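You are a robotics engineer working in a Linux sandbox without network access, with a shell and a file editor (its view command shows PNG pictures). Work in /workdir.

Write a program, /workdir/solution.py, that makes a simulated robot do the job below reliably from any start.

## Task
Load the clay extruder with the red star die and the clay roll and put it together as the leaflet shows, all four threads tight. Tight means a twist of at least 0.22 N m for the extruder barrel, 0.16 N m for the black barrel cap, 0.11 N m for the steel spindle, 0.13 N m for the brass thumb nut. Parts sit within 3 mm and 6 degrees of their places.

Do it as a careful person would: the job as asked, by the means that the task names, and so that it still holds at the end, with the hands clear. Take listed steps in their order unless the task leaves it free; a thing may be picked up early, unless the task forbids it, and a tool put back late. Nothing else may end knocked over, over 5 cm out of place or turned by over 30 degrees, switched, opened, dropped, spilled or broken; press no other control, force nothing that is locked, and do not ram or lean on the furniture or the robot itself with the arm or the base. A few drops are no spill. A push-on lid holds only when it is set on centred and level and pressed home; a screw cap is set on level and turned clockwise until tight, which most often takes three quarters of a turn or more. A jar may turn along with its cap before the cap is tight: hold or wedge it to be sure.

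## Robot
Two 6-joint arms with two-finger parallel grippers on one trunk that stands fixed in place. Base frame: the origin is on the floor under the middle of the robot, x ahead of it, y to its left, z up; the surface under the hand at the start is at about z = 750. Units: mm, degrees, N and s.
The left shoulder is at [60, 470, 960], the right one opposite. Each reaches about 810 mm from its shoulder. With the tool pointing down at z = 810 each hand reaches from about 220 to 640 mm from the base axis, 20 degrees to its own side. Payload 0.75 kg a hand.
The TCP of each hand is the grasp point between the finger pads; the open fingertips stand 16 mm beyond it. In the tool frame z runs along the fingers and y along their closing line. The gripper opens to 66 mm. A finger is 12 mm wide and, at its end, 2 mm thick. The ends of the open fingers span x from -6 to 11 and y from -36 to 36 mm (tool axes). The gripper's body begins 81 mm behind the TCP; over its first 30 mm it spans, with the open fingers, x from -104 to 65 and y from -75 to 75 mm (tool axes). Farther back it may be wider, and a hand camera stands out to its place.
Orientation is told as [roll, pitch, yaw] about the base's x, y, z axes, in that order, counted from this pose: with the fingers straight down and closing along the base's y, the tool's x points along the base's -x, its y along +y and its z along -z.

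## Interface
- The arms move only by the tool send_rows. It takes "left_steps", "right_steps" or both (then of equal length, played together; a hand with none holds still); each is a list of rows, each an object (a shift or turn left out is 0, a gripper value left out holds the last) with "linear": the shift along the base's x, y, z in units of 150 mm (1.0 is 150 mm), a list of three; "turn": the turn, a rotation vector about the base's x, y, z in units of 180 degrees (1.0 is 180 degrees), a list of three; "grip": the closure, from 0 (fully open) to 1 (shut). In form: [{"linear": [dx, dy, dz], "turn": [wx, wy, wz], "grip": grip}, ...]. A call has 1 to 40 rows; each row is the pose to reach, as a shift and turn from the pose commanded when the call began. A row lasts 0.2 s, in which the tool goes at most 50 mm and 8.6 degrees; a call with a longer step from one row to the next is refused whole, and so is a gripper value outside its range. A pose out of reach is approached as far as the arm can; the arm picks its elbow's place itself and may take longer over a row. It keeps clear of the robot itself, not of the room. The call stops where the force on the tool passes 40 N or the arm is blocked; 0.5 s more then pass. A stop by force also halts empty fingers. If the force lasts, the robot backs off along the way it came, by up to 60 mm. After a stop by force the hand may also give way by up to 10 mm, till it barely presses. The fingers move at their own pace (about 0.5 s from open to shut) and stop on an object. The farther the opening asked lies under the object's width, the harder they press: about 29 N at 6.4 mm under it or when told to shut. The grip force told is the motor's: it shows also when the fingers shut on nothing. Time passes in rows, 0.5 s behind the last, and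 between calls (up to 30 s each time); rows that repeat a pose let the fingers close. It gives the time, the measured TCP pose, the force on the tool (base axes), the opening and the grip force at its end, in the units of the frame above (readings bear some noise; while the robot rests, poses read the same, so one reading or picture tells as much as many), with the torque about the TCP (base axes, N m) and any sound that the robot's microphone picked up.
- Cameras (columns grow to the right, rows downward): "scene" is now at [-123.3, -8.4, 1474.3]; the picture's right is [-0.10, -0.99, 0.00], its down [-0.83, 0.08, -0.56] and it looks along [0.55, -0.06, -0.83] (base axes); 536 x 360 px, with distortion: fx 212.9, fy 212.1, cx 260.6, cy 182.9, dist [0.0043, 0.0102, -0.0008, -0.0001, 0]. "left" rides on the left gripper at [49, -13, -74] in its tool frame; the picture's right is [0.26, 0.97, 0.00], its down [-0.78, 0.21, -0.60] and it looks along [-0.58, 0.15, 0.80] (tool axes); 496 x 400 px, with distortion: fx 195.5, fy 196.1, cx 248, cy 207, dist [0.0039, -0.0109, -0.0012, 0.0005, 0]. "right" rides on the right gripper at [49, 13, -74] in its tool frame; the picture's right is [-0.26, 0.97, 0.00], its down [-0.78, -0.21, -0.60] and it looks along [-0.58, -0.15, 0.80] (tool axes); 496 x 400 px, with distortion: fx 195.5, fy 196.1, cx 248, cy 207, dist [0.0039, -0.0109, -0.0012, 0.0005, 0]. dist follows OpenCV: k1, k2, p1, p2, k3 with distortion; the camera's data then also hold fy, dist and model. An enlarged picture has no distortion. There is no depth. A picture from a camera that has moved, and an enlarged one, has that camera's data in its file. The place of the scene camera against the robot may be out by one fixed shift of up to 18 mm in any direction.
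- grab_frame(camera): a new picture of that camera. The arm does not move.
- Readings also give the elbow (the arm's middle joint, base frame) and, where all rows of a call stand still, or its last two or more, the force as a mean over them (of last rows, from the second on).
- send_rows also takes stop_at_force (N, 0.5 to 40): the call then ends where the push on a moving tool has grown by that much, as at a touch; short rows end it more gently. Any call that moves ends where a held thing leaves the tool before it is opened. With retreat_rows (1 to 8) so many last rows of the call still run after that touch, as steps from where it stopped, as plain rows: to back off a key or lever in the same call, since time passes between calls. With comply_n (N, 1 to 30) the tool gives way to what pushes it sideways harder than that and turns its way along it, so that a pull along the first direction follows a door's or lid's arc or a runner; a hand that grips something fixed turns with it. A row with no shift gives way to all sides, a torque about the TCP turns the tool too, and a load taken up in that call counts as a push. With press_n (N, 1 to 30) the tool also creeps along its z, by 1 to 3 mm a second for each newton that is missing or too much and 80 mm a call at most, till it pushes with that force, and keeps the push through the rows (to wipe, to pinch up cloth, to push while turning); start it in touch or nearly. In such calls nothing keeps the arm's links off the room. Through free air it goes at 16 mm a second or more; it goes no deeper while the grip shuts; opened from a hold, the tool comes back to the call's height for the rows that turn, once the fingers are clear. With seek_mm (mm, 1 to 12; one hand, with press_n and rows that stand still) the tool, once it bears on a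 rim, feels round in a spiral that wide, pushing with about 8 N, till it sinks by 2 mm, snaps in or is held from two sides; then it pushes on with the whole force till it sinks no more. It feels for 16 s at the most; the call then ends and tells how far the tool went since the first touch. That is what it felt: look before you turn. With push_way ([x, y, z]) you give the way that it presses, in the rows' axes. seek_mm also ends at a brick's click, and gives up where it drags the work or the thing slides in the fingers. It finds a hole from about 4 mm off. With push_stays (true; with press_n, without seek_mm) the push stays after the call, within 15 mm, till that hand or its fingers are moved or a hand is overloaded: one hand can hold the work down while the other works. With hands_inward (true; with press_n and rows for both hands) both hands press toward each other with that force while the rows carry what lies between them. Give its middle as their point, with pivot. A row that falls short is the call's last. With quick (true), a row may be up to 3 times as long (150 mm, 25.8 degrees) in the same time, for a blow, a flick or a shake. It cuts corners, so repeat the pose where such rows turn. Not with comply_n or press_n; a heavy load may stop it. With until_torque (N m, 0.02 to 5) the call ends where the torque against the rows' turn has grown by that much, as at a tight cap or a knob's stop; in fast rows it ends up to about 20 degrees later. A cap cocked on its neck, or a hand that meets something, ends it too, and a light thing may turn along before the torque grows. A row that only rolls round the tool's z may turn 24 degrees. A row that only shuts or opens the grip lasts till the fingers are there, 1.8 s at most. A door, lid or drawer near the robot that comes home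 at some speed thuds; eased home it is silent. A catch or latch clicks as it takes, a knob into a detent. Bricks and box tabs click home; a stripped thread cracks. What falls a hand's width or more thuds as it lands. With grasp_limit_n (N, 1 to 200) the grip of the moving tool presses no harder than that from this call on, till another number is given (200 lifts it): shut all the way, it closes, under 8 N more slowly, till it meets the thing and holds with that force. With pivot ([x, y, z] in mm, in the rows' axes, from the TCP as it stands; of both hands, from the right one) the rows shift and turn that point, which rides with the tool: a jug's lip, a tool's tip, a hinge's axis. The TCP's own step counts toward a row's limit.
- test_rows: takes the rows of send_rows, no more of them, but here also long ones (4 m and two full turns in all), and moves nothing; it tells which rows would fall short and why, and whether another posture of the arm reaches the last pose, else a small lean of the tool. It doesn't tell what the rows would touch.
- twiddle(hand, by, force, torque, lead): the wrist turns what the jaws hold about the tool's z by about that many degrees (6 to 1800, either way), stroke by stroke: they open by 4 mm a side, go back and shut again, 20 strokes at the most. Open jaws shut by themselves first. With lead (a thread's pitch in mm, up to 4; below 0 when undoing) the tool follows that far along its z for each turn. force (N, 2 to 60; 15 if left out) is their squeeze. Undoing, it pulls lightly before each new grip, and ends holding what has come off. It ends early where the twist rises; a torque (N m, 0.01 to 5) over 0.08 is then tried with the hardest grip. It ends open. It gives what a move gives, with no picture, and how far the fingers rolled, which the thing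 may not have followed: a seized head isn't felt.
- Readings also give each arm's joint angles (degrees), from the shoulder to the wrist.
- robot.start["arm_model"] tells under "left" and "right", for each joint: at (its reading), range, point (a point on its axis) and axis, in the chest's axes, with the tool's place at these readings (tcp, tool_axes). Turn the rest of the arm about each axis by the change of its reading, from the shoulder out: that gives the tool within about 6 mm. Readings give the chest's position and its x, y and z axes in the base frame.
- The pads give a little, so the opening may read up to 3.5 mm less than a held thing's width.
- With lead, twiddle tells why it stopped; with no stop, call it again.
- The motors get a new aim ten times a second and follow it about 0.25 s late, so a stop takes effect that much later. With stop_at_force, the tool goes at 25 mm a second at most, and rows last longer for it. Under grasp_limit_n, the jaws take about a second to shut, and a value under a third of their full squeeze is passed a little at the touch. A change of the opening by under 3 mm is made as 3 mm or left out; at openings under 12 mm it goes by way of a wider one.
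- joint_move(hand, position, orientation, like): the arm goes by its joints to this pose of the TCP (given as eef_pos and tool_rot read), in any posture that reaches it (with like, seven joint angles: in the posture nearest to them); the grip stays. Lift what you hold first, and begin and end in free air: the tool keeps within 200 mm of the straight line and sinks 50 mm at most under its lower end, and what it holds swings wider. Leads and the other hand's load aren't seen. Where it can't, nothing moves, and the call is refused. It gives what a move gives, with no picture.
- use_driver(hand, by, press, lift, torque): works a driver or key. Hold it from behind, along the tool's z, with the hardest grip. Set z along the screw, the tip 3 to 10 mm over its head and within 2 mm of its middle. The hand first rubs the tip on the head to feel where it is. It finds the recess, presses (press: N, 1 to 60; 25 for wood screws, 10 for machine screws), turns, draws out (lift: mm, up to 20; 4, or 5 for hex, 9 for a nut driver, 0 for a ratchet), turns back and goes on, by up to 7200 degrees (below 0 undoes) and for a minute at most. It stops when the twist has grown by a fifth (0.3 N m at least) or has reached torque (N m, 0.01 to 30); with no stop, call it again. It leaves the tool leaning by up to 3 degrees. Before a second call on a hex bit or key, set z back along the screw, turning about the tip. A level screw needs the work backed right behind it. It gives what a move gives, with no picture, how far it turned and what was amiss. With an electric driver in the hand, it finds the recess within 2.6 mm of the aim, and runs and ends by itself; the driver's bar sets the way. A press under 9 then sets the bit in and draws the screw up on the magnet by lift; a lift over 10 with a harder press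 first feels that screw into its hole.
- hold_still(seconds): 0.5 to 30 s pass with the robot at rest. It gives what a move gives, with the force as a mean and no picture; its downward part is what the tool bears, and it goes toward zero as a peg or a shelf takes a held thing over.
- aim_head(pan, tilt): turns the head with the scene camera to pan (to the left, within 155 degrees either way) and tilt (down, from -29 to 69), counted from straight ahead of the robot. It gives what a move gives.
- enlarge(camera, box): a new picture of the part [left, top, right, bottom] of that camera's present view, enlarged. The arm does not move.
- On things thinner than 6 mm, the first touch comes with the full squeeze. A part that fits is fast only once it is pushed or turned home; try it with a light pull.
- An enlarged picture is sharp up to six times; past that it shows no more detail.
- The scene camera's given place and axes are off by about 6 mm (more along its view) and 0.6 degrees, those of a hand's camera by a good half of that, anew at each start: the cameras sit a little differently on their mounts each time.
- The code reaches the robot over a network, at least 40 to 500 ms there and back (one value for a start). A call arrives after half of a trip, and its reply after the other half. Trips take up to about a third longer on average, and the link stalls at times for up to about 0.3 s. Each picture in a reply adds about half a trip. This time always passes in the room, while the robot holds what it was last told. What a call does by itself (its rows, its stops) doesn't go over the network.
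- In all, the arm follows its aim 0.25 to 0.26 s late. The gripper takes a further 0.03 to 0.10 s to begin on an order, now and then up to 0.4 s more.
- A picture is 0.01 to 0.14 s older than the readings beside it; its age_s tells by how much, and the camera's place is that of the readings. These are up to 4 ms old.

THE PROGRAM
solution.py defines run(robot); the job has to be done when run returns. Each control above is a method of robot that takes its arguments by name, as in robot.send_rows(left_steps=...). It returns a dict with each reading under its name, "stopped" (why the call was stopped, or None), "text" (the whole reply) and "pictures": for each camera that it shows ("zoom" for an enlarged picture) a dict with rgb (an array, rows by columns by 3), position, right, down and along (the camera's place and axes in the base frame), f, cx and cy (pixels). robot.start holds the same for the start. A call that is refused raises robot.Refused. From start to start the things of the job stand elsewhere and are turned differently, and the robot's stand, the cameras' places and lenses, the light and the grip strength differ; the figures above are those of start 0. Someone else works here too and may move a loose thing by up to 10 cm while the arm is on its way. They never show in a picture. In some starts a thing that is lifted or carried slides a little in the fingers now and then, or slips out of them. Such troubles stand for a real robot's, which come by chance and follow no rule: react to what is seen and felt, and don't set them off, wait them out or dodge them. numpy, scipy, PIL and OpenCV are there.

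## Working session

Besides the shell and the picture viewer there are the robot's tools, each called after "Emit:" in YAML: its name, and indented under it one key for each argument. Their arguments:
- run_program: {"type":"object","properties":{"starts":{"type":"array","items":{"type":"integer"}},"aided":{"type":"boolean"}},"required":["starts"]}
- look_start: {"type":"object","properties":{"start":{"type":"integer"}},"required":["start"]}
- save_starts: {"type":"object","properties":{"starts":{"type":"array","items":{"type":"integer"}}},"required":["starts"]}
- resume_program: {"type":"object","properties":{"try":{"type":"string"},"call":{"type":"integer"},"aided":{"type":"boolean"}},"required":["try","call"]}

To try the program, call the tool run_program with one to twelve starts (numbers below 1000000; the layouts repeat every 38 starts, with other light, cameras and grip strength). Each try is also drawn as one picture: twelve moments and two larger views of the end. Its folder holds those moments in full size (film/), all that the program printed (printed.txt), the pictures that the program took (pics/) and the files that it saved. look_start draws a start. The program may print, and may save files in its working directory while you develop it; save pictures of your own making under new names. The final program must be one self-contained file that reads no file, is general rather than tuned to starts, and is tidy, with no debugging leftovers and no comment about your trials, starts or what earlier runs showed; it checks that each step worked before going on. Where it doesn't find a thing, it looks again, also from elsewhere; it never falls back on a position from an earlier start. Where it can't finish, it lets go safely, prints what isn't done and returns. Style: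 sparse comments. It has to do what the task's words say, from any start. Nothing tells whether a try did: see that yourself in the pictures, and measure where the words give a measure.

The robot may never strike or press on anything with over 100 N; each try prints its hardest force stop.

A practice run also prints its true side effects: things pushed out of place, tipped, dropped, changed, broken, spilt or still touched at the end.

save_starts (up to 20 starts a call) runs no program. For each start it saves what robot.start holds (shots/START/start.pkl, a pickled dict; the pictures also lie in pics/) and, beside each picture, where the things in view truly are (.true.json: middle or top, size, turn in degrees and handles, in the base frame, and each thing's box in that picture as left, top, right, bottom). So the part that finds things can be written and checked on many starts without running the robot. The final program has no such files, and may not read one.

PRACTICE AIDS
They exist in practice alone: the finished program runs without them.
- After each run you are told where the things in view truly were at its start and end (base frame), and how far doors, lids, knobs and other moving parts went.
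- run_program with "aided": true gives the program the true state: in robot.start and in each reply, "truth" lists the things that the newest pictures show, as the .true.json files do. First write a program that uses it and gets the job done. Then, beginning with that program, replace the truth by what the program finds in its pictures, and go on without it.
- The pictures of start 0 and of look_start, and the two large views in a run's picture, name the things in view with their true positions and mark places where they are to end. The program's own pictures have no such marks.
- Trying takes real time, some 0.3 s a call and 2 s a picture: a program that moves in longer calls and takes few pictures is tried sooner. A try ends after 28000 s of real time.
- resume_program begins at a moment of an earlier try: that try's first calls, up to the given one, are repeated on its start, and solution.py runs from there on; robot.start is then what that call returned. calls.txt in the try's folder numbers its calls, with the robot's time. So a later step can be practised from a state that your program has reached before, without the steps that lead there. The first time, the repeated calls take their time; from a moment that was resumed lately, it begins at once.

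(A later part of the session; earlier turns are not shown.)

```bash
cd /workdir/dev; cat src/20_board.py src/30_shapes.py src/40_parts.py
```

```text
# ---------------------------------------------------------------- the board as a map

def tones(rgb):
    """Log brightness of green, and the log ratios red/green and green/blue."""
    log = np.log(rgb.astype(np.float32) + 8)
    return log[..., 1], log[..., 0] - log[..., 1], log[..., 1] - log[..., 2]


def woody(rgb):
    light, red, yellow = tones(cv2.GaussianBlur(rgb, (0, 0), 0.8))
    return ((light > 3.8) & (red > 0.07) & (red < 0.5) & (yellow > 0.12) & (yellow < 0.75)
            & (red < 1.1 * yellow + 0.05) & (red > 0.3 * yellow))


def erode(mask, size):
    return cv2.erode(mask.astype(np.uint8), np.ones((size, size), np.uint8)) > 0


def masked_blur(image, mask, sigma):
    mask = mask.astype(np.float32)
    return cv2.GaussianBlur(image * mask, (0, 0), sigma) / np.maximum(cv2.GaussianBlur(mask, (0, 0), sigma), 1e-3)


def grain(image, mask, sigma):
    """Band-passed texture of even contrast."""
    band = masked_blur(image, mask, sigma) - masked_blur(image, mask, 3 * sigma)
    weight = cv2.blur(mask.astype(np.float32), (31, 31))
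    power = cv2.blur(band * band * mask, (31, 31)) / np.maximum(weight, 1e-3)
    return band / (np.sqrt(np.maximum(power, 0)) + 0.003)


def plane_grid(half, step, z):
    x, y = np.meshgrid(np.arange(-half[0], half[0] + 1e-6, step), np.arange(-half[1], half[1] + 1e-6, step),
                       indexing="ij")
    return np.stack([x, y, np.full_like(x, z)], -1)


class Board:
    """Finds the board, fixes the scene camera by its edges and keeps a top view of its grain."""

    CELL = 1.25

    def __init__(self, head):
        self.frame = self.find(head.wide())
        self.tiles = self.tiles_of(head)
        self.fit_edges(head)
        local = plane_grid(BOARD_HALF + 50, self.CELL, 0.0)
        self.grid = carry(self.frame, local)
        self.top = np.zeros(local.shape, np.uint8)
        best = np.zeros(local.shape[:2])
        for tile in self.tiles:
            uv = tile.project(self.grid)
            better = tile.margin(uv) > best
            self.top[better], best[better] = tile.sample(uv)[better], tile.margin(uv)[better]
        self.bare = erode(woody(self.top) & (np.abs(local[..., :2]) < BOARD_HALF).all(-1), 3)

    def colour(self, view):
        seen = view.sample(view.project(self.grid[::4, ::4]))
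        wood = woody(seen) & self.bare[::4, ::4]
        return np.median(seen[wood] if wood.sum() > 50 else self.top[self.bare], 0)

    def tiles_of(self, camera, wide=False):
        """Enlarged pictures of the board, or of the table round it too."""
        corners = block_corners(-130, 130, -143, 143, 0, 0)
        spots = itertools.product((-95, 95, 285)[:2 + wide], (-330, -110, 110, 330, -550, 550)[:4 + 2 * wide])
        tiles = [camera.close_up(carry(self.frame, corners + [x, y, 0])) for x, y in spots]
        return [tile for tile in tiles if tile is not None]

    @staticmethod
    def find(view):
        best = (0.0, None)
        for yaw in np.arange(-20, 20.1, 1.0):
            frame = pose((480, 0, BOARD_Z), (0, 0, yaw))
            grid = carry(frame, plane_grid((380, 720), 4.0, 0.0))
            uv = view.project(grid)
            wood = (woody(view.sample(uv)) & (view.margin(uv) > 0)).astype(np.float32)
            inner, outer = (cv2.blur(wood, size, borderType=cv2.BORDER_CONSTANT) for size in ((201, 81), (211, 91)))
            score = 2 * inner - outer * 211 * 91 / (201 * 81)
            if score.max() > best[0]:
                best = (score.max(), pose(grid[np.unravel_index(score.argmax(), score.shape)], (0, 0, yaw)))
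        if best[0] < 0.45:
            raise Trouble("the board is not to be seen")
        return best[1]

    def fit_edges(self, head):
        along = np.linspace(-0.97, 0.97, 100)
        local, outward = [], []
        for axis, sign in itertools.product((0, 1), (-1, 1)):
            normal = sign * np.eye(3)[axis]
            local += [normal * BOARD_HALF[axis] + np.eye(3)[1 - axis] * BOARD_HALF[1 - axis] * t for t in along]
            outward += [normal] * len(along)
        points, outward = carry(self.frame, local), np.array(outward) @ self.frame[:3, :3].T
        for reach in (25.0, 6.0, 2.0):
            offsets = np.arange(-reach - 2, reach + 2, 0.2)
            found = []
            for tile in self.tiles:
                uv = tile.project(points[:, None] + outward[:, None] * offsets[:, None])
                seen = (tile.margin(uv) > 2).all(1)
                if seen.any():
                    rgb = tile.sample(uv[seen], tile.rgb.astype(np.float32))
                    fall = -gaussian_filter1d(rgb[..., 0] - 0.5 * rgb[..., 2], 2.5, axis=1, order=1)
                    offset = offsets[fall[:, 6:-6].argmax(1) + 6]
                    found.append(np.c_[points[seen] + outward[seen] * offset[:, None], points[seen], outward[seen]])
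            found = np.concatenate(found)
            eye = self.tiles[0].eye

            def misfit(x):
                rays = (found[:, :3] - eye) @ pose(turn=x[:3])[:3, :3].T
                hits = eye + x[3:] + rays * (BOARD_Z - eye[2] - x[5]) / rays[:, 2:]
                return np.r_[np.sum((hits - found[:, 3:6]) * found[:, 6:], 1), x * 0.002]

            fit = least_squares(misfit, np.zeros(6), loss="cauchy", f_scale=reach / 10)
            head.correction = nudged(head.correction, fit.x[3:], fit.x[:3], about=eye)
            for tile in self.tiles:
                tile.pose = head.camera_now()
        if np.median(np.abs(fit.fun)) > 0.6:
            raise Trouble("the board's edges do not fit")

    def ground_steps(self, field, points, mask, eye, cell):
        """How the field's values at the ground points change as the camera turns and shifts."""
        slope = np.stack([g[mask] / cell for g in np.gradient(field)], 1) @ self.frame[:2, :2].T
        rays = points[mask] - eye
        slope = np.c_[slope, -np.sum(slope * rays[:, :2], 1) / rays[:, 2]]
        return np.c_[np.cross(rays, slope) * np.pi / 180, slope]

    def pull_by_colour(self, view):
        points = self.grid[::3, ::3]
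        wanted = tones(cv2.GaussianBlur(self.top, (0, 0), 1.5)[::3, ::3])[1:]
        lit = erode(cv2.GaussianBlur(view.rgb, (0, 0), 1).max(2) > 75, 5).astype(np.uint8)
        for sigma in (8, 8, 6, 6, 4, 4, 3, 3, 2, 2, 2):
            uv = view.project(points)
            mask = (view.margin(uv) > 2) & (view.sample(uv, lit) > 0)
            mask &= norm(points - view.eye) < 3 * (view.eye[2] - BOARD_Z)
            if mask.sum() < 300:
                return
            J, r = [], []
            for seen, known in zip(tones(view.sample(uv))[1:], wanted):
                seen, known = masked_blur(seen, mask, sigma), masked_blur(known, mask, sigma)
                J.append(self.ground_steps((seen + known) / 2, points, mask, view.eye, 3 * self.CELL))
                r.append((seen - known)[mask] - np.median((seen - known)[mask]))
            J, r = np.concatenate(J), np.concatenate(r)
            weighted = J / (1 + (r / 0.06) ** 2)[:, None]
            H = weighted.T @ J
            H += np.diag([0, 0, 0, 1, 1, 1]) * 0.3 * np.trace(H[3:, 3:]) + 1e-9 * np.eye(6)
            x = np.linalg.solve(H, weighted.T @ r)
            view.pose = nudged(view.pose, x[3:], x[:3])

    def locate(self, view, rough):
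        """Where a hand camera is, by the board's grain: (pose, weight matrix), or None."""
        guess = view.pose
        if rough:
            self.pull_by_colour(view)
        light = np.log(view.rgb.astype(np.float32).sum(2) + 10)
        known_light = np.log(self.top.astype(np.float32).sum(2) + 10)
        wood = erode(woody(view.rgb), 5).astype(np.uint8)
        near = norm(self.grid - view.eye) < min(450, 3.5 * (view.eye[2] - BOARD_Z))
        match, H = 0.0, None
        if near.sum() > 4000:
            rows, columns = (slice(index.min(), index.max() + 1) for index in np.nonzero(near))
            points = self.grid[rows, columns]
            for sigma, rounds in ((2.2, 7 if rough else 3), (1.1, 6)):
                uv = view.project(points)
                mask = (view.margin(uv) > 3) & (view.sample(uv, wood) > 0) & (self.bare & near)[rows, columns]
                core = erode(mask, 5)
                if core.sum() < 3000:
                    match = 0.0
                    break
                known = grain(known_light[rows, columns], mask, sigma)
                for _ in range(rounds):
                    seen = grain(view.sample(view.project(points), light), mask, sigma)
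                    J = self.ground_steps((seen + known) / 2, points, core, view.eye, self.CELL)
                    r = (seen - known)[core]
                    weighted = J / (1 + (r / 0.6) ** 2)[:, None]
                    H = weighted.T @ J + 1e-6 * np.eye(6)
                    x = 1.5 * np.linalg.solve(H, weighted.T @ r)
                    view.pose = nudged(view.pose, x[3:], x[:3])
                match = np.corrcoef(seen[core], known[core])[0, 1]
        found, view.pose = view.pose, guess
        if not match > 0.6:
            return None
        spread = 12 * np.linalg.inv(H) + np.diag([0.04, 0.04, 0.04, 0.15, 0.15, 0.15]) ** 2
        return found, np.linalg.cholesky(np.linalg.inv(spread)).T


# ---------------------------------------------------------------- shapes and their edges in pictures

def circle(radius, z, count=None, x=0.0):
    count = count or int(np.clip(radius * 2.4, 16, 48))
    a = np.linspace(0, 2 * np.pi, count, endpoint=False)
    step = 2 * np.pi * radius / count
    return np.c_[x + radius * np.cos(a), radius * np.sin(a), np.full(count, z), -step * np.sin(a), step * np.cos(a), 0 * a]


def segment(a, b, step=3.0):
    a, b = np.array(a, float), np.array(b, float)
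    count = int(np.clip(norm(b - a) / step, 4, 20))
    return np.c_[a + np.outer((np.arange(count) + 0.5) / count, b - a), np.tile((b - a) / count, (count, 1))]


def rectangle(x0, x1, y0, y1, z):
    corners = [(x0, y0, z), (x1, y0, z), (x1, y1, z), (x0, y1, z)]
    return np.concatenate([segment(corners[k - 1], corners[k]) for k in range(4)])


class Solid:
    """A union of convex pieces, each given by its corner points."""

    def __init__(self, pieces):
        self.pieces = [np.array(piece, float) for piece in pieces]
        planes = [np.unique(ConvexHull(piece).equations.round(5), axis=0) for piece in self.pieces]
        self.starts = np.cumsum([0] + [len(p) for p in planes[:-1]])
        self.planes = np.concatenate(planes)
        self.corners = np.concatenate(self.pieces)
        self.middle = (self.corners.min(0) + self.corners.max(0)) / 2
        self.radius = norm(self.corners - self.middle).max()

    def gap(self, points):
        """A lower bound of each point's distance; negative inside."""
        heights = points @ self.planes[:, :3].T + self.planes[:, 3]
        return np.maximum.reduceat(heights, self.starts, axis=-1).min(-1)

    def hides(self, points, eye, grow=-0.15):
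        near, far = (p @ self.planes[:, :3].T + self.planes[:, 3] - grow for p in (points, eye))
        cut = near / np.where(near == far, 1e-9, near - far)
        enter = np.maximum.reduceat(np.where(near > 0, np.where(far > 0, 2, cut), 0), self.starts, axis=-1)
        leave = np.minimum.reduceat(np.where(far > 0, cut, 1), self.starts, axis=-1)
        return (enter < leave).any(-1)


def drum_corners(radius, low, high, x=0.0):
    return np.r_[circle(radius, low, 20, x), circle(radius, high, 20, x)][:, :3]


def block_corners(*limits):
    return np.array(list(itertools.product(limits[:2], limits[2:4], limits[4:])), float)


class Shape(Solid):
    """Drums (radius, low, high, x) and blocks (x0, x1, y0, y1, z0, z1), with further edges drawn on them."""

    def __init__(self, drums=(), blocks=(), marks=(), rounding=0.0, rims=True):
        self.drums = [tuple(drum) + (0.0,) * (4 - len(drum)) for drum in drums]
        super().__init__([drum_corners(*drum) for drum in self.drums] + [block_corners(*b) for b in blocks])
        lines = [(edges, 0 * UP, 0 * UP) for edges in marks]
        for radius, low, high, x in self.drums if rims else ():
            for z, face in ((low, -UP), (high, UP)):
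                lines.append((circle(radius, z, x=x), circle(radius, 0)[:, :3] / radius, face))
        for limits in np.reshape(blocks, (-1, 3, 2)) if rims else ():
            for axis, i, j in itertools.product(range(3), (0, 1), (0, 1)):
                along, one, other = np.roll(np.eye(3), -axis, 0)
                corner = one * limits[:, i] + other * limits[:, j]
                ends = [corner + along * limits[:, k] for k in (0, 1)]
                lines.append((segment(*ends), one * (2 * i - 1), other * (2 * j - 1)))
        self.edges = np.concatenate([edges for edges, _, _ in lines])
        self.faces = np.concatenate([np.stack(np.broadcast_arrays(edges[:, :3], a, b)[1:], 1) for edges, a, b in lines])
        beyond = self.edges[:, None, :3] + 0.5 * self.faces - 0.4 * self.faces[:, ::-1]
        self.faces *= rounding * (self.gap(beyond) > 0).all(1)[:, None, None]
        self.skin = self.spread_points(0.8)

    def spread_points(self, inset, step=4.0):
        """Points just under the surface."""
        low, high = self.corners.min(0), self.corners.max(0)
        step = max(step, self.radius / 11)
        axes = [np.linspace(a + inset, b - inset, int((b - a) / step) + 2) for a, b in zip(low, high)]
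        points = np.stack(np.meshgrid(*axes), -1).reshape(-1, 3)
        gap = self.gap(points)
        return points[(gap < -inset / 2) & (gap > -step)]

    def outline(self, eye):
        """The edge points that can be seen from there, with their directions."""
        facing = np.einsum("nij,nj->ni", self.faces, eye - self.edges[:, :3])
        shares = unit(np.where((facing > 0).all(1, keepdims=True), 1.0, np.abs(facing[:, ::-1])))
        edges, insets = [self.edges], [np.einsum("ni,nij->nj", shares - 1, self.faces)]
        for radius, low, high, x in self.drums:
            d = eye[:2] - [x, 0]
            if norm(d) > radius + 1:
                for a in np.arctan2(d[1], d[0]) + np.array([-1, 1]) * np.arccos(radius / norm(d)):
                    foot = [x + radius * np.cos(a), radius * np.sin(a)]
                    edges.append(segment(foot + [low], foot + [high]))
                    insets.append(0 * edges[-1][:, :3])
        edges, insets = np.concatenate(edges), np.concatenate(insets)
        return np.c_[edges[:, :3] + insets, edges[:, 3:]][~self.hides(edges[:, :3], eye)]


def detail(whole, shape):
    """A piece of a larger solid, to be fitted by itself."""
    shape.hides = whole.hides
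    return shape


def tapered_square(*levels):
    """Corners and edges of a post with these (half width, height)."""
    rings = [[(x * half, y * half, z) for x, y in ((1, 1), (-1, 1), (-1, -1), (1, -1))] for half, z in levels]
    edges = [segment(ring[k - 1], ring[k], 1.2) for ring in rings for k in range(4)]
    edges += [segment(a, b, 1.0) for low, high in zip(rings, rings[1:]) for a, b in zip(low, high)]
    return np.reshape(rings, (-1, 3)), edges


def in_sight(view, points, screens):
    """Which points are in the picture and not behind one of the screens, each a solid and its pose."""
    free = (view.margin(view.project(points)) > 3) & ((points - view.eye) @ view.pose[:3, 2] > 5)
    for solid, T in screens:
        if free.any():
            back = inv(T)
            free[free] = ~solid.hides(carry(back, points[free]), carry(back, view.eye), grow=0.8)
    return free


def drawn(shape, T, view, screens=()):
    """Visible edge points in the shape's frame, their pixels, the edges' normals there and their shares of the whole."""
    edges = shape.outline(carry(inv(T), view.eye))
    edges = edges[in_sight(view, carry(T, edges[:, :3]), screens)]
    uv = view.project(carry(T, edges[:, :3]))
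    along = view.project(carry(T, edges[:, :3] + 0.02 * edges[:, 3:])) - uv
    return edges[:, :3], uv, unit(along)[:, ::-1] * [1, -1], norm(along) / max(norm(along).sum(), 1e-9)


def pixels_per_mm(view, points):
    return view.focal[0] / np.maximum((points - view.eye) @ view.pose[:3, 2], 10)


def shading(view):
    """Brightness and colour channels in which a step of 1 is a clear edge."""
    if not hasattr(view, "shading"):
        log = np.log(cv2.GaussianBlur(view.rgb.astype(np.float32), (0, 0), 0.7) + 25)
        view.shading = np.dstack([5 * log.mean(2), 9 * (log[..., 0] - log[..., 1]), 7 * (log[..., 1] - log[..., 2])])
    return view.shading


def nearest_edges(view, uv, normals, reach, length):
    """Offset along each normal to the likeliest edge, and that edge's strength between 0 and 1."""
    offsets = np.arange(-np.ceil(reach) - 5, np.ceil(reach) + 5.1, 0.5)
    line = uv[:, None] + normals[:, None] * offsets[:, None]
    aside = length * normals[:, None, ::-1] * [1, -1]
    halves = [sum(view.sample(line + k * way * aside, shading(view)) for k in (0.35, 1)) / 2 for way in (1, -1)]
    sharp, soft = (gaussian_filter1d(halves, s, axis=2, order=1, mode="nearest") for s in (1.4, 7.0))
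    step = 9 * np.sqrt(np.maximum((sharp - 0.7 * soft).prod(0).sum(-1), 0))
    middle, before, after = step[:, 1:-1], step[:, :-2], step[:, 2:]
    strength = middle / (middle + 0.5) * ((middle >= before) & (middle >= after)) * (np.abs(offsets[1:-1]) <= reach)
    best = (strength * np.exp(-0.7 * (offsets[1:-1] / reach) ** 2)).argmax(1)
    b, m, a, s = (v[np.arange(len(uv)), best] for v in (before, middle, after, strength))
    return offsets[1:-1][best] + 0.25 * np.clip((b - a) / np.minimum(b - 2 * m + a, -1e-6), -1, 1), s


def fit_shape(shape, T, view, screens, spread, reaches, axes=np.eye(3)):
    """Fits a pose to edges; spread holds the prior's turns and shifts along the axes.

    Gives the share of the visible edges that the picture bears out, also in the worst direction, and the pose."""
    prior, basis = T, np.kron(np.eye(2), axes)
    H = basis / np.square(spread) @ basis.T
    for reach in reaches:
        points, uv, normals, shares = drawn(shape, T, view, screens)
        if len(points) < 8:
            return 0.0, T
        scales = pixels_per_mm(view, carry(T, points))
        scale = min(np.median(scales), 6.0)
        zoom, pixels = np.maximum(scales / scale, 0.8), max(reach * scale, 1.5)
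        offset, strength = nearest_edges(view, uv, normals * zoom[:, None], pixels, np.clip(scale, 1.2, 4))
        target, noise = np.sum(uv * normals, 1) + offset * zoom, pixels * zoom / 3
        for _ in range(4):
            centre, world = carry(T, shape.middle), carry(T, points)
            uv = view.project(world)
            slope = np.stack([np.sum((view.project(world + 0.1 * d) - uv) * normals, 1) for d in np.eye(3)], 1) * 10
            J, r = np.c_[np.cross(world - centre, slope) * np.pi / 180, slope], target - np.sum(uv * normals, 1)
            weighted = J * (strength / (1 + (r / noise) ** 2) ** 2 / (2 * noise) ** 2)[:, None]
            back = np.r_[turn_between(T, prior), carry(prior, shape.middle) - centre]
            x = np.linalg.solve(H + weighted.T @ J, H @ back + weighted.T @ r)
            T = nudged(T, x[3:], x[:3], centre)
    hits = np.clip(2.6 * strength - 0.35, 0, 1) * (np.abs(r) < 2.6 * noise)
    borne, every, few = (normals.T * hits * shares) @ normals, (normals.T * shares) @ normals, np.eye(2) / len(hits)
    worst = np.linalg.eigvals(np.linalg.solve(every + few, borne + hits @ shares * few)).real.min()
    return (hits @ shares + worst) / 2, T


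def pooled(field, stride, pad):
    size = (stride + 1) | 1
    field = cv2.GaussianBlur(cv2.dilate(field, np.ones((size, size), np.uint8)), (0, 0), 0.4 * stride)
    return np.pad(field[::stride, ::stride], pad)


def edge_fields(view):
    """Edge strength in eight directions."""
    if not hasattr(view, "fields"):
        sharp = 0.6 * (shading(view) - 0.7 * cv2.GaussianBlur(shading(view), (0, 0), 3.5))
        gx, gy = cv2.Sobel(sharp, -1, 1, 0), cv2.Sobel(sharp, -1, 0, 1)
        xx, xy, yy = ((a * b).sum(2) for a, b in ((gx, gx), (gx, gy), (gy, gy)))
        step, angle = np.sqrt(xx + yy), np.arctan2(2 * xy, xx - yy)
        strength = step ** 2 / (step ** 2 + 0.16) * (step > 0.75 * cv2.dilate(step, np.ones((5, 5), np.uint8)))
        view.fields = [(strength * np.maximum(np.cos(angle - k * np.pi / 4), 0) ** 3).astype(np.float32)
                       for k in range(8)]
    return view.fields


def search(shape, poses, view, screens, span, step, paint=None, across=UP):
    """Slides each pose's outline over the picture. Gives (score, pose moved square to `across`), best first."""
    scale = pixels_per_mm(view, carry(poses[0], shape.middle))
    stride = max(int(round(step * scale)), 1)
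    cells = int(span * scale / stride) + 1
    fields = [pooled(field, stride, cells + 1) for field in edge_fields(view)]
    fields = [field - 0.7 * cv2.blur(field, (13, 13)) for field in fields]
    if paint is not None:
        fields.append(np.pad(cv2.blur(paint, (stride, stride))[::stride, ::stride], cells + 1))
    windows = np.lib.stride_tricks.sliding_window_view(np.array(fields), (2 * cells + 1,) * 2, axis=(1, 2))

    def around(layers, uv):
        column, row = np.round(uv / stride).astype(int).T + 1
        return windows[layers, row, column]

    found = []
    for T in poses:
        _, uv, normals, shares = drawn(shape, T, view, screens)
        if len(uv) < 12:
            continue
        ways = np.round(np.arctan2(normals[:, 1], normals[:, 0]) * 8 / np.pi).astype(int) % 8
        score = np.tensordot(shares, around(ways, uv), 1)
        if paint is not None:
            skin = carry(T, shape.skin[::len(shape.skin) // 90 + 1])
            score = score + 0.4 * around(8, np.clip(view.project(skin), 0, view.size - 1)).mean(0)
        moved = (np.array(np.unravel_index(score.argmax(), score.shape))[::-1] - cells) * stride
        middle = carry(T, shape.middle)
        ray = view.ray(view.project(middle) + moved)
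        found.append((score.max(), pose(view.eye + ray * ((middle - view.eye) @ across) / (ray @ across) - middle) @ T))
    return sorted(found, key=lambda pair: -pair[0])


class Look:
    """A picture and the solids that hide things in it. Poses are sought square to `across` and fitted along the axes."""

    def __init__(self, view, screens, across=UP, axes=np.eye(3)):
        self.view, self.screens, self.across, self.axes = view, screens, across, axes

    def fit(self, shape, T, spread, reaches=(2.5, 1.5, 0.8, 0.45)):
        return fit_shape(shape, T, self.view, self.screens, spread, reaches, self.axes)

    def find(self, shape, guesses, span, spread):
        """(support, pose) of the best fit within span of a guess; the first guess is favoured."""
        found = [T for some in (guesses[:1], guesses[1:]) if some for _, T in search(
            shape, some, self.view, self.screens, span, 0.6, across=self.across)[:min(4 + len(some) // 8, 16)]]
        fits = [self.fit(shape, T, spread) for T in found + guesses[:1]]
        fits = [(support * min(len(drawn(shape, T, self.view, self.screens)[0]) / 30, 1) ** 0.5, T) for support, T in fits]

        def merit(fit):
            moved = norm(carry(fit[1], shape.middle) - carry(guesses[0], shape.middle))
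            return fit[0] - min(0.008 * (moved + norm(turn_between(guesses[0], fit[1]))), 0.1)

        return max(fits, key=merit)


# ---------------------------------------------------------------- the parts, each with z up as assembled

class Grip:
    """The fingers close along the part's y, on its point (x, 0, height), and their tips reach beyond that point."""

    def __init__(self, width, height, reach, pitch, x=0.0, cost=0.0):
        self.width, self.pitch, self.cost = width, pitch, cost
        self.opening = min(Arm.OPEN, width + 16)
        self.kind = None
        self.tool = (shift(x, 0, height) @ spin(1, pitch) @ TOOL_DOWN
                     @ shift(-2.5 * abs(np.sin(np.radians(pitch))), 0, reach - FINGER_TIP))

    def measured(self, tool, place):
        """This grip as it has come out."""
        grip = copy.copy(self)
        grip.tool = inv(place) @ tool
        return grip

    def fits(self, width):
        return abs(width - self.width + 1.2) < 2.8


class Kind:
    def __init__(self, name, shape, colour, rests, grips=(), period=0, squeeze=200.0):
        self.name, self.shape, self.colour, self.grips = name, shape, colour, grips
        self.period, self.squeeze = period, squeeze
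        self.rests = [self.resting(tilt) for tilt in rests]
        self.turns = spin(2, np.arange(0, 360, period or 15))
        for grip in grips:
            grip.kind = self

    def lyings(self, spot, rests):
        """Poses with the middle at that spot, turned every way."""
        turns = [spin(2, yaw) @ rest for rest in rests for yaw in (
            [0] if self.upright(rest) else np.arange(0, self.period or 360, 6))]
        return [pose(spot - carry(T, self.shape.middle)) @ T for T in turns]

    def upright(self, T):
        """Whether this is a round thing that stands on an end."""
        return abs(T[2, 2]) > 0.99 and not self.period

    def resting(self, tilt):
        T = spin(1, tilt) @ pose(-self.shape.middle)
        return shift(z=-carry(T, self.shape.corners)[:, 2].min()) @ T


def grips(width, height, reach, pitches, cost=0.0, x=0.0, best=0):
    """A fan of grips; leaning ones sit higher, so that the fingertips stay level."""
    return [Grip(width, height + 3 * abs(np.sin(np.radians(2 * pitch))), reach, pitch, x,
                 cost + abs(abs(pitch) - best) / 30) for pitch in pitches]


FINGER_TIP = 16.0
FROM_ABOVE = (0, -15, 15, -28, 28, -40, -52)
LEANING = (-28, -40, -52)
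ACROSS = (-90, 90, -75, 75, -60, 60, -105, 105, -120, 120)
SLANTING = (-45, 45, -135, 135)
FROM_BELOW = (180, 160, -160, 135, -135)

STOP_BLOCK = (-34, 34, 40.5, 46, 12, 19.5)
STAND = Kind("stand", Shape(
    [(20, 62, 74), (7, 12, 52, 49), (7, 12, 52, -49)],
    [(-79.6, 79.6, -60, 60, 0, 12), (-59.7, 59.7, -28, 28, 52, 62), (28, 34, -40.5, 40.5, 12, 17),
     (-34, -28, -40.5, 40.5, 12, 17), STOP_BLOCK],
    [circle(11.7, 74), circle(10.2, 72.5)], 2), "green", [0], period=360)
DIE = Kind("red star die", Shape([(18.6, 8, 18), (9.6, 0, 8)]), "red", [0, 180, 90, 42],
           grips(37, 12.5, 5, FROM_ABOVE) + grips(37, 13, 7, ACROSS + FROM_BELOW, 2, best=90))
BARREL = Kind("barrel", Shape([(26, 0, 26), (18, 26, 92)], marks=[circle(20.9, 0), circle(14.7, 92)]), "grey",
              [97, 0, 180], grips(36, 50, 10, ACROSS, best=80) + grips(36, 72, 10, ACROSS, 0.7, best=80)
              + grips(36, 78, 10, FROM_ABOVE, 0.5) + grips(36, 66, 5, SLANTING + (-90, 90), 3, best=90))
CLAY = Kind("clay roll", Shape([(13.9, 2, 54), (12, 0, 56)], marks=[circle(12, 0), circle(12, 56)], rims=False),
            "clay", [0, 90], grips(28, 48, 6, FROM_ABOVE) + grips(28, 38, 8, ACROSS, 1, best=75), squeeze=4.0)
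PISTON = Kind("piston", Shape([(14.5, 0, 12), (7, 12, 24)]), "brass", [0, 90, 112, 180],
              grips(14, 19, 5, (0, -15, 15, 28)) + grips(14, 19.5, 5, LEANING, x=2.5)
              + grips(29, 7, 7, ACROSS + FROM_BELOW, 2, best=90))
CAP = Kind("barrel cap", Shape([(23.9, 0, 33), (10.9, 33, 40)], marks=[circle(6.8, 40), circle(18.8, 0)], rounding=0.8), "black",
           [0, 90, 180], grips(48, 22, 9, FROM_ABOVE) + grips(48, 18, 10, ACROSS + FROM_BELOW, 2, best=90))
SPINDLE = Kind("spindle", Shape([(4.5, 0, 37), (14.9, 37, 49), (5.6, 49, 59), (2.9, 59, 72)]), "grey", [90, -90],
               grips(30, 43, 8, ACROSS + SLANTING, best=75) + grips(9, 27, 4, (-90, 90, -65, 65), 4, best=90))
HANDLE = Kind("handle bar", Shape([], [(-55, 55, -11, 11, 0, 12.3)], [rectangle(-5.4, 5.4, -5.4, 5.4, 12.3)], 1.2),
              "orange", [0], [grip for pitches, cost, x in (
                  ((0, -15, 15, 28, 34), 0, 0), ((-28,), 1, 0), ((28, 34), 1.5, -18), ((34,), 3, -32), ((-40,), 4, -18),
                  ((-40, -52), 6, -32), ((-52,), 9, -42)) for grip in grips(22, 7, 5, pitches, cost, x)], 180)
NUT = Kind("thumb nut", Shape([(13.2, 0, 13)], marks=[circle(3.2, 13), circle(3.2, 0)]), "brass", [0, 90],
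           grips(27, 7.5, 5, FROM_ABOVE) + grips(27, 6.5, 7, ACROSS, 2, best=90))
SLIDE = Kind("catch slide", Shape([], [(-55.2, 55.2, -27, 27, 0, 16.3)], [rectangle(-51.2, 51.2, -23, 23, 16)], 2.4),
             "white", [0], grips(54, 10.5, 5, LEANING, x=-46) + grips(54, 9, 5, FROM_ABOVE), 180)
BLUE_DIE = Kind("blue die", DIE.shape, "blue", [0])
YELLOW_DIE = Kind("yellow die", DIE.shape, "yellow", [0])
STOP = detail(STAND.shape, Shape(blocks=[STOP_BLOCK], rounding=1.5))
SQUARE_CORNERS, SQUARE_EDGES = tapered_square((4.9, 49), (4.9, 58), (3.1, 60.6))
SQUARE = detail(Solid([SQUARE_CORNERS, drum_corners(2.9, 59, 72)]), Shape([], [(-5, 5, -5, 5, 49, 61)], SQUARE_EDGES, rims=False))
LOOKALIKES = {PISTON: NUT, NUT: PISTON}
LOOSE = (SLIDE, HANDLE, BLUE_DIE, YELLOW_DIE, DIE, CLAY, CAP, BARREL, NUT, PISTON, SPINDLE)
```

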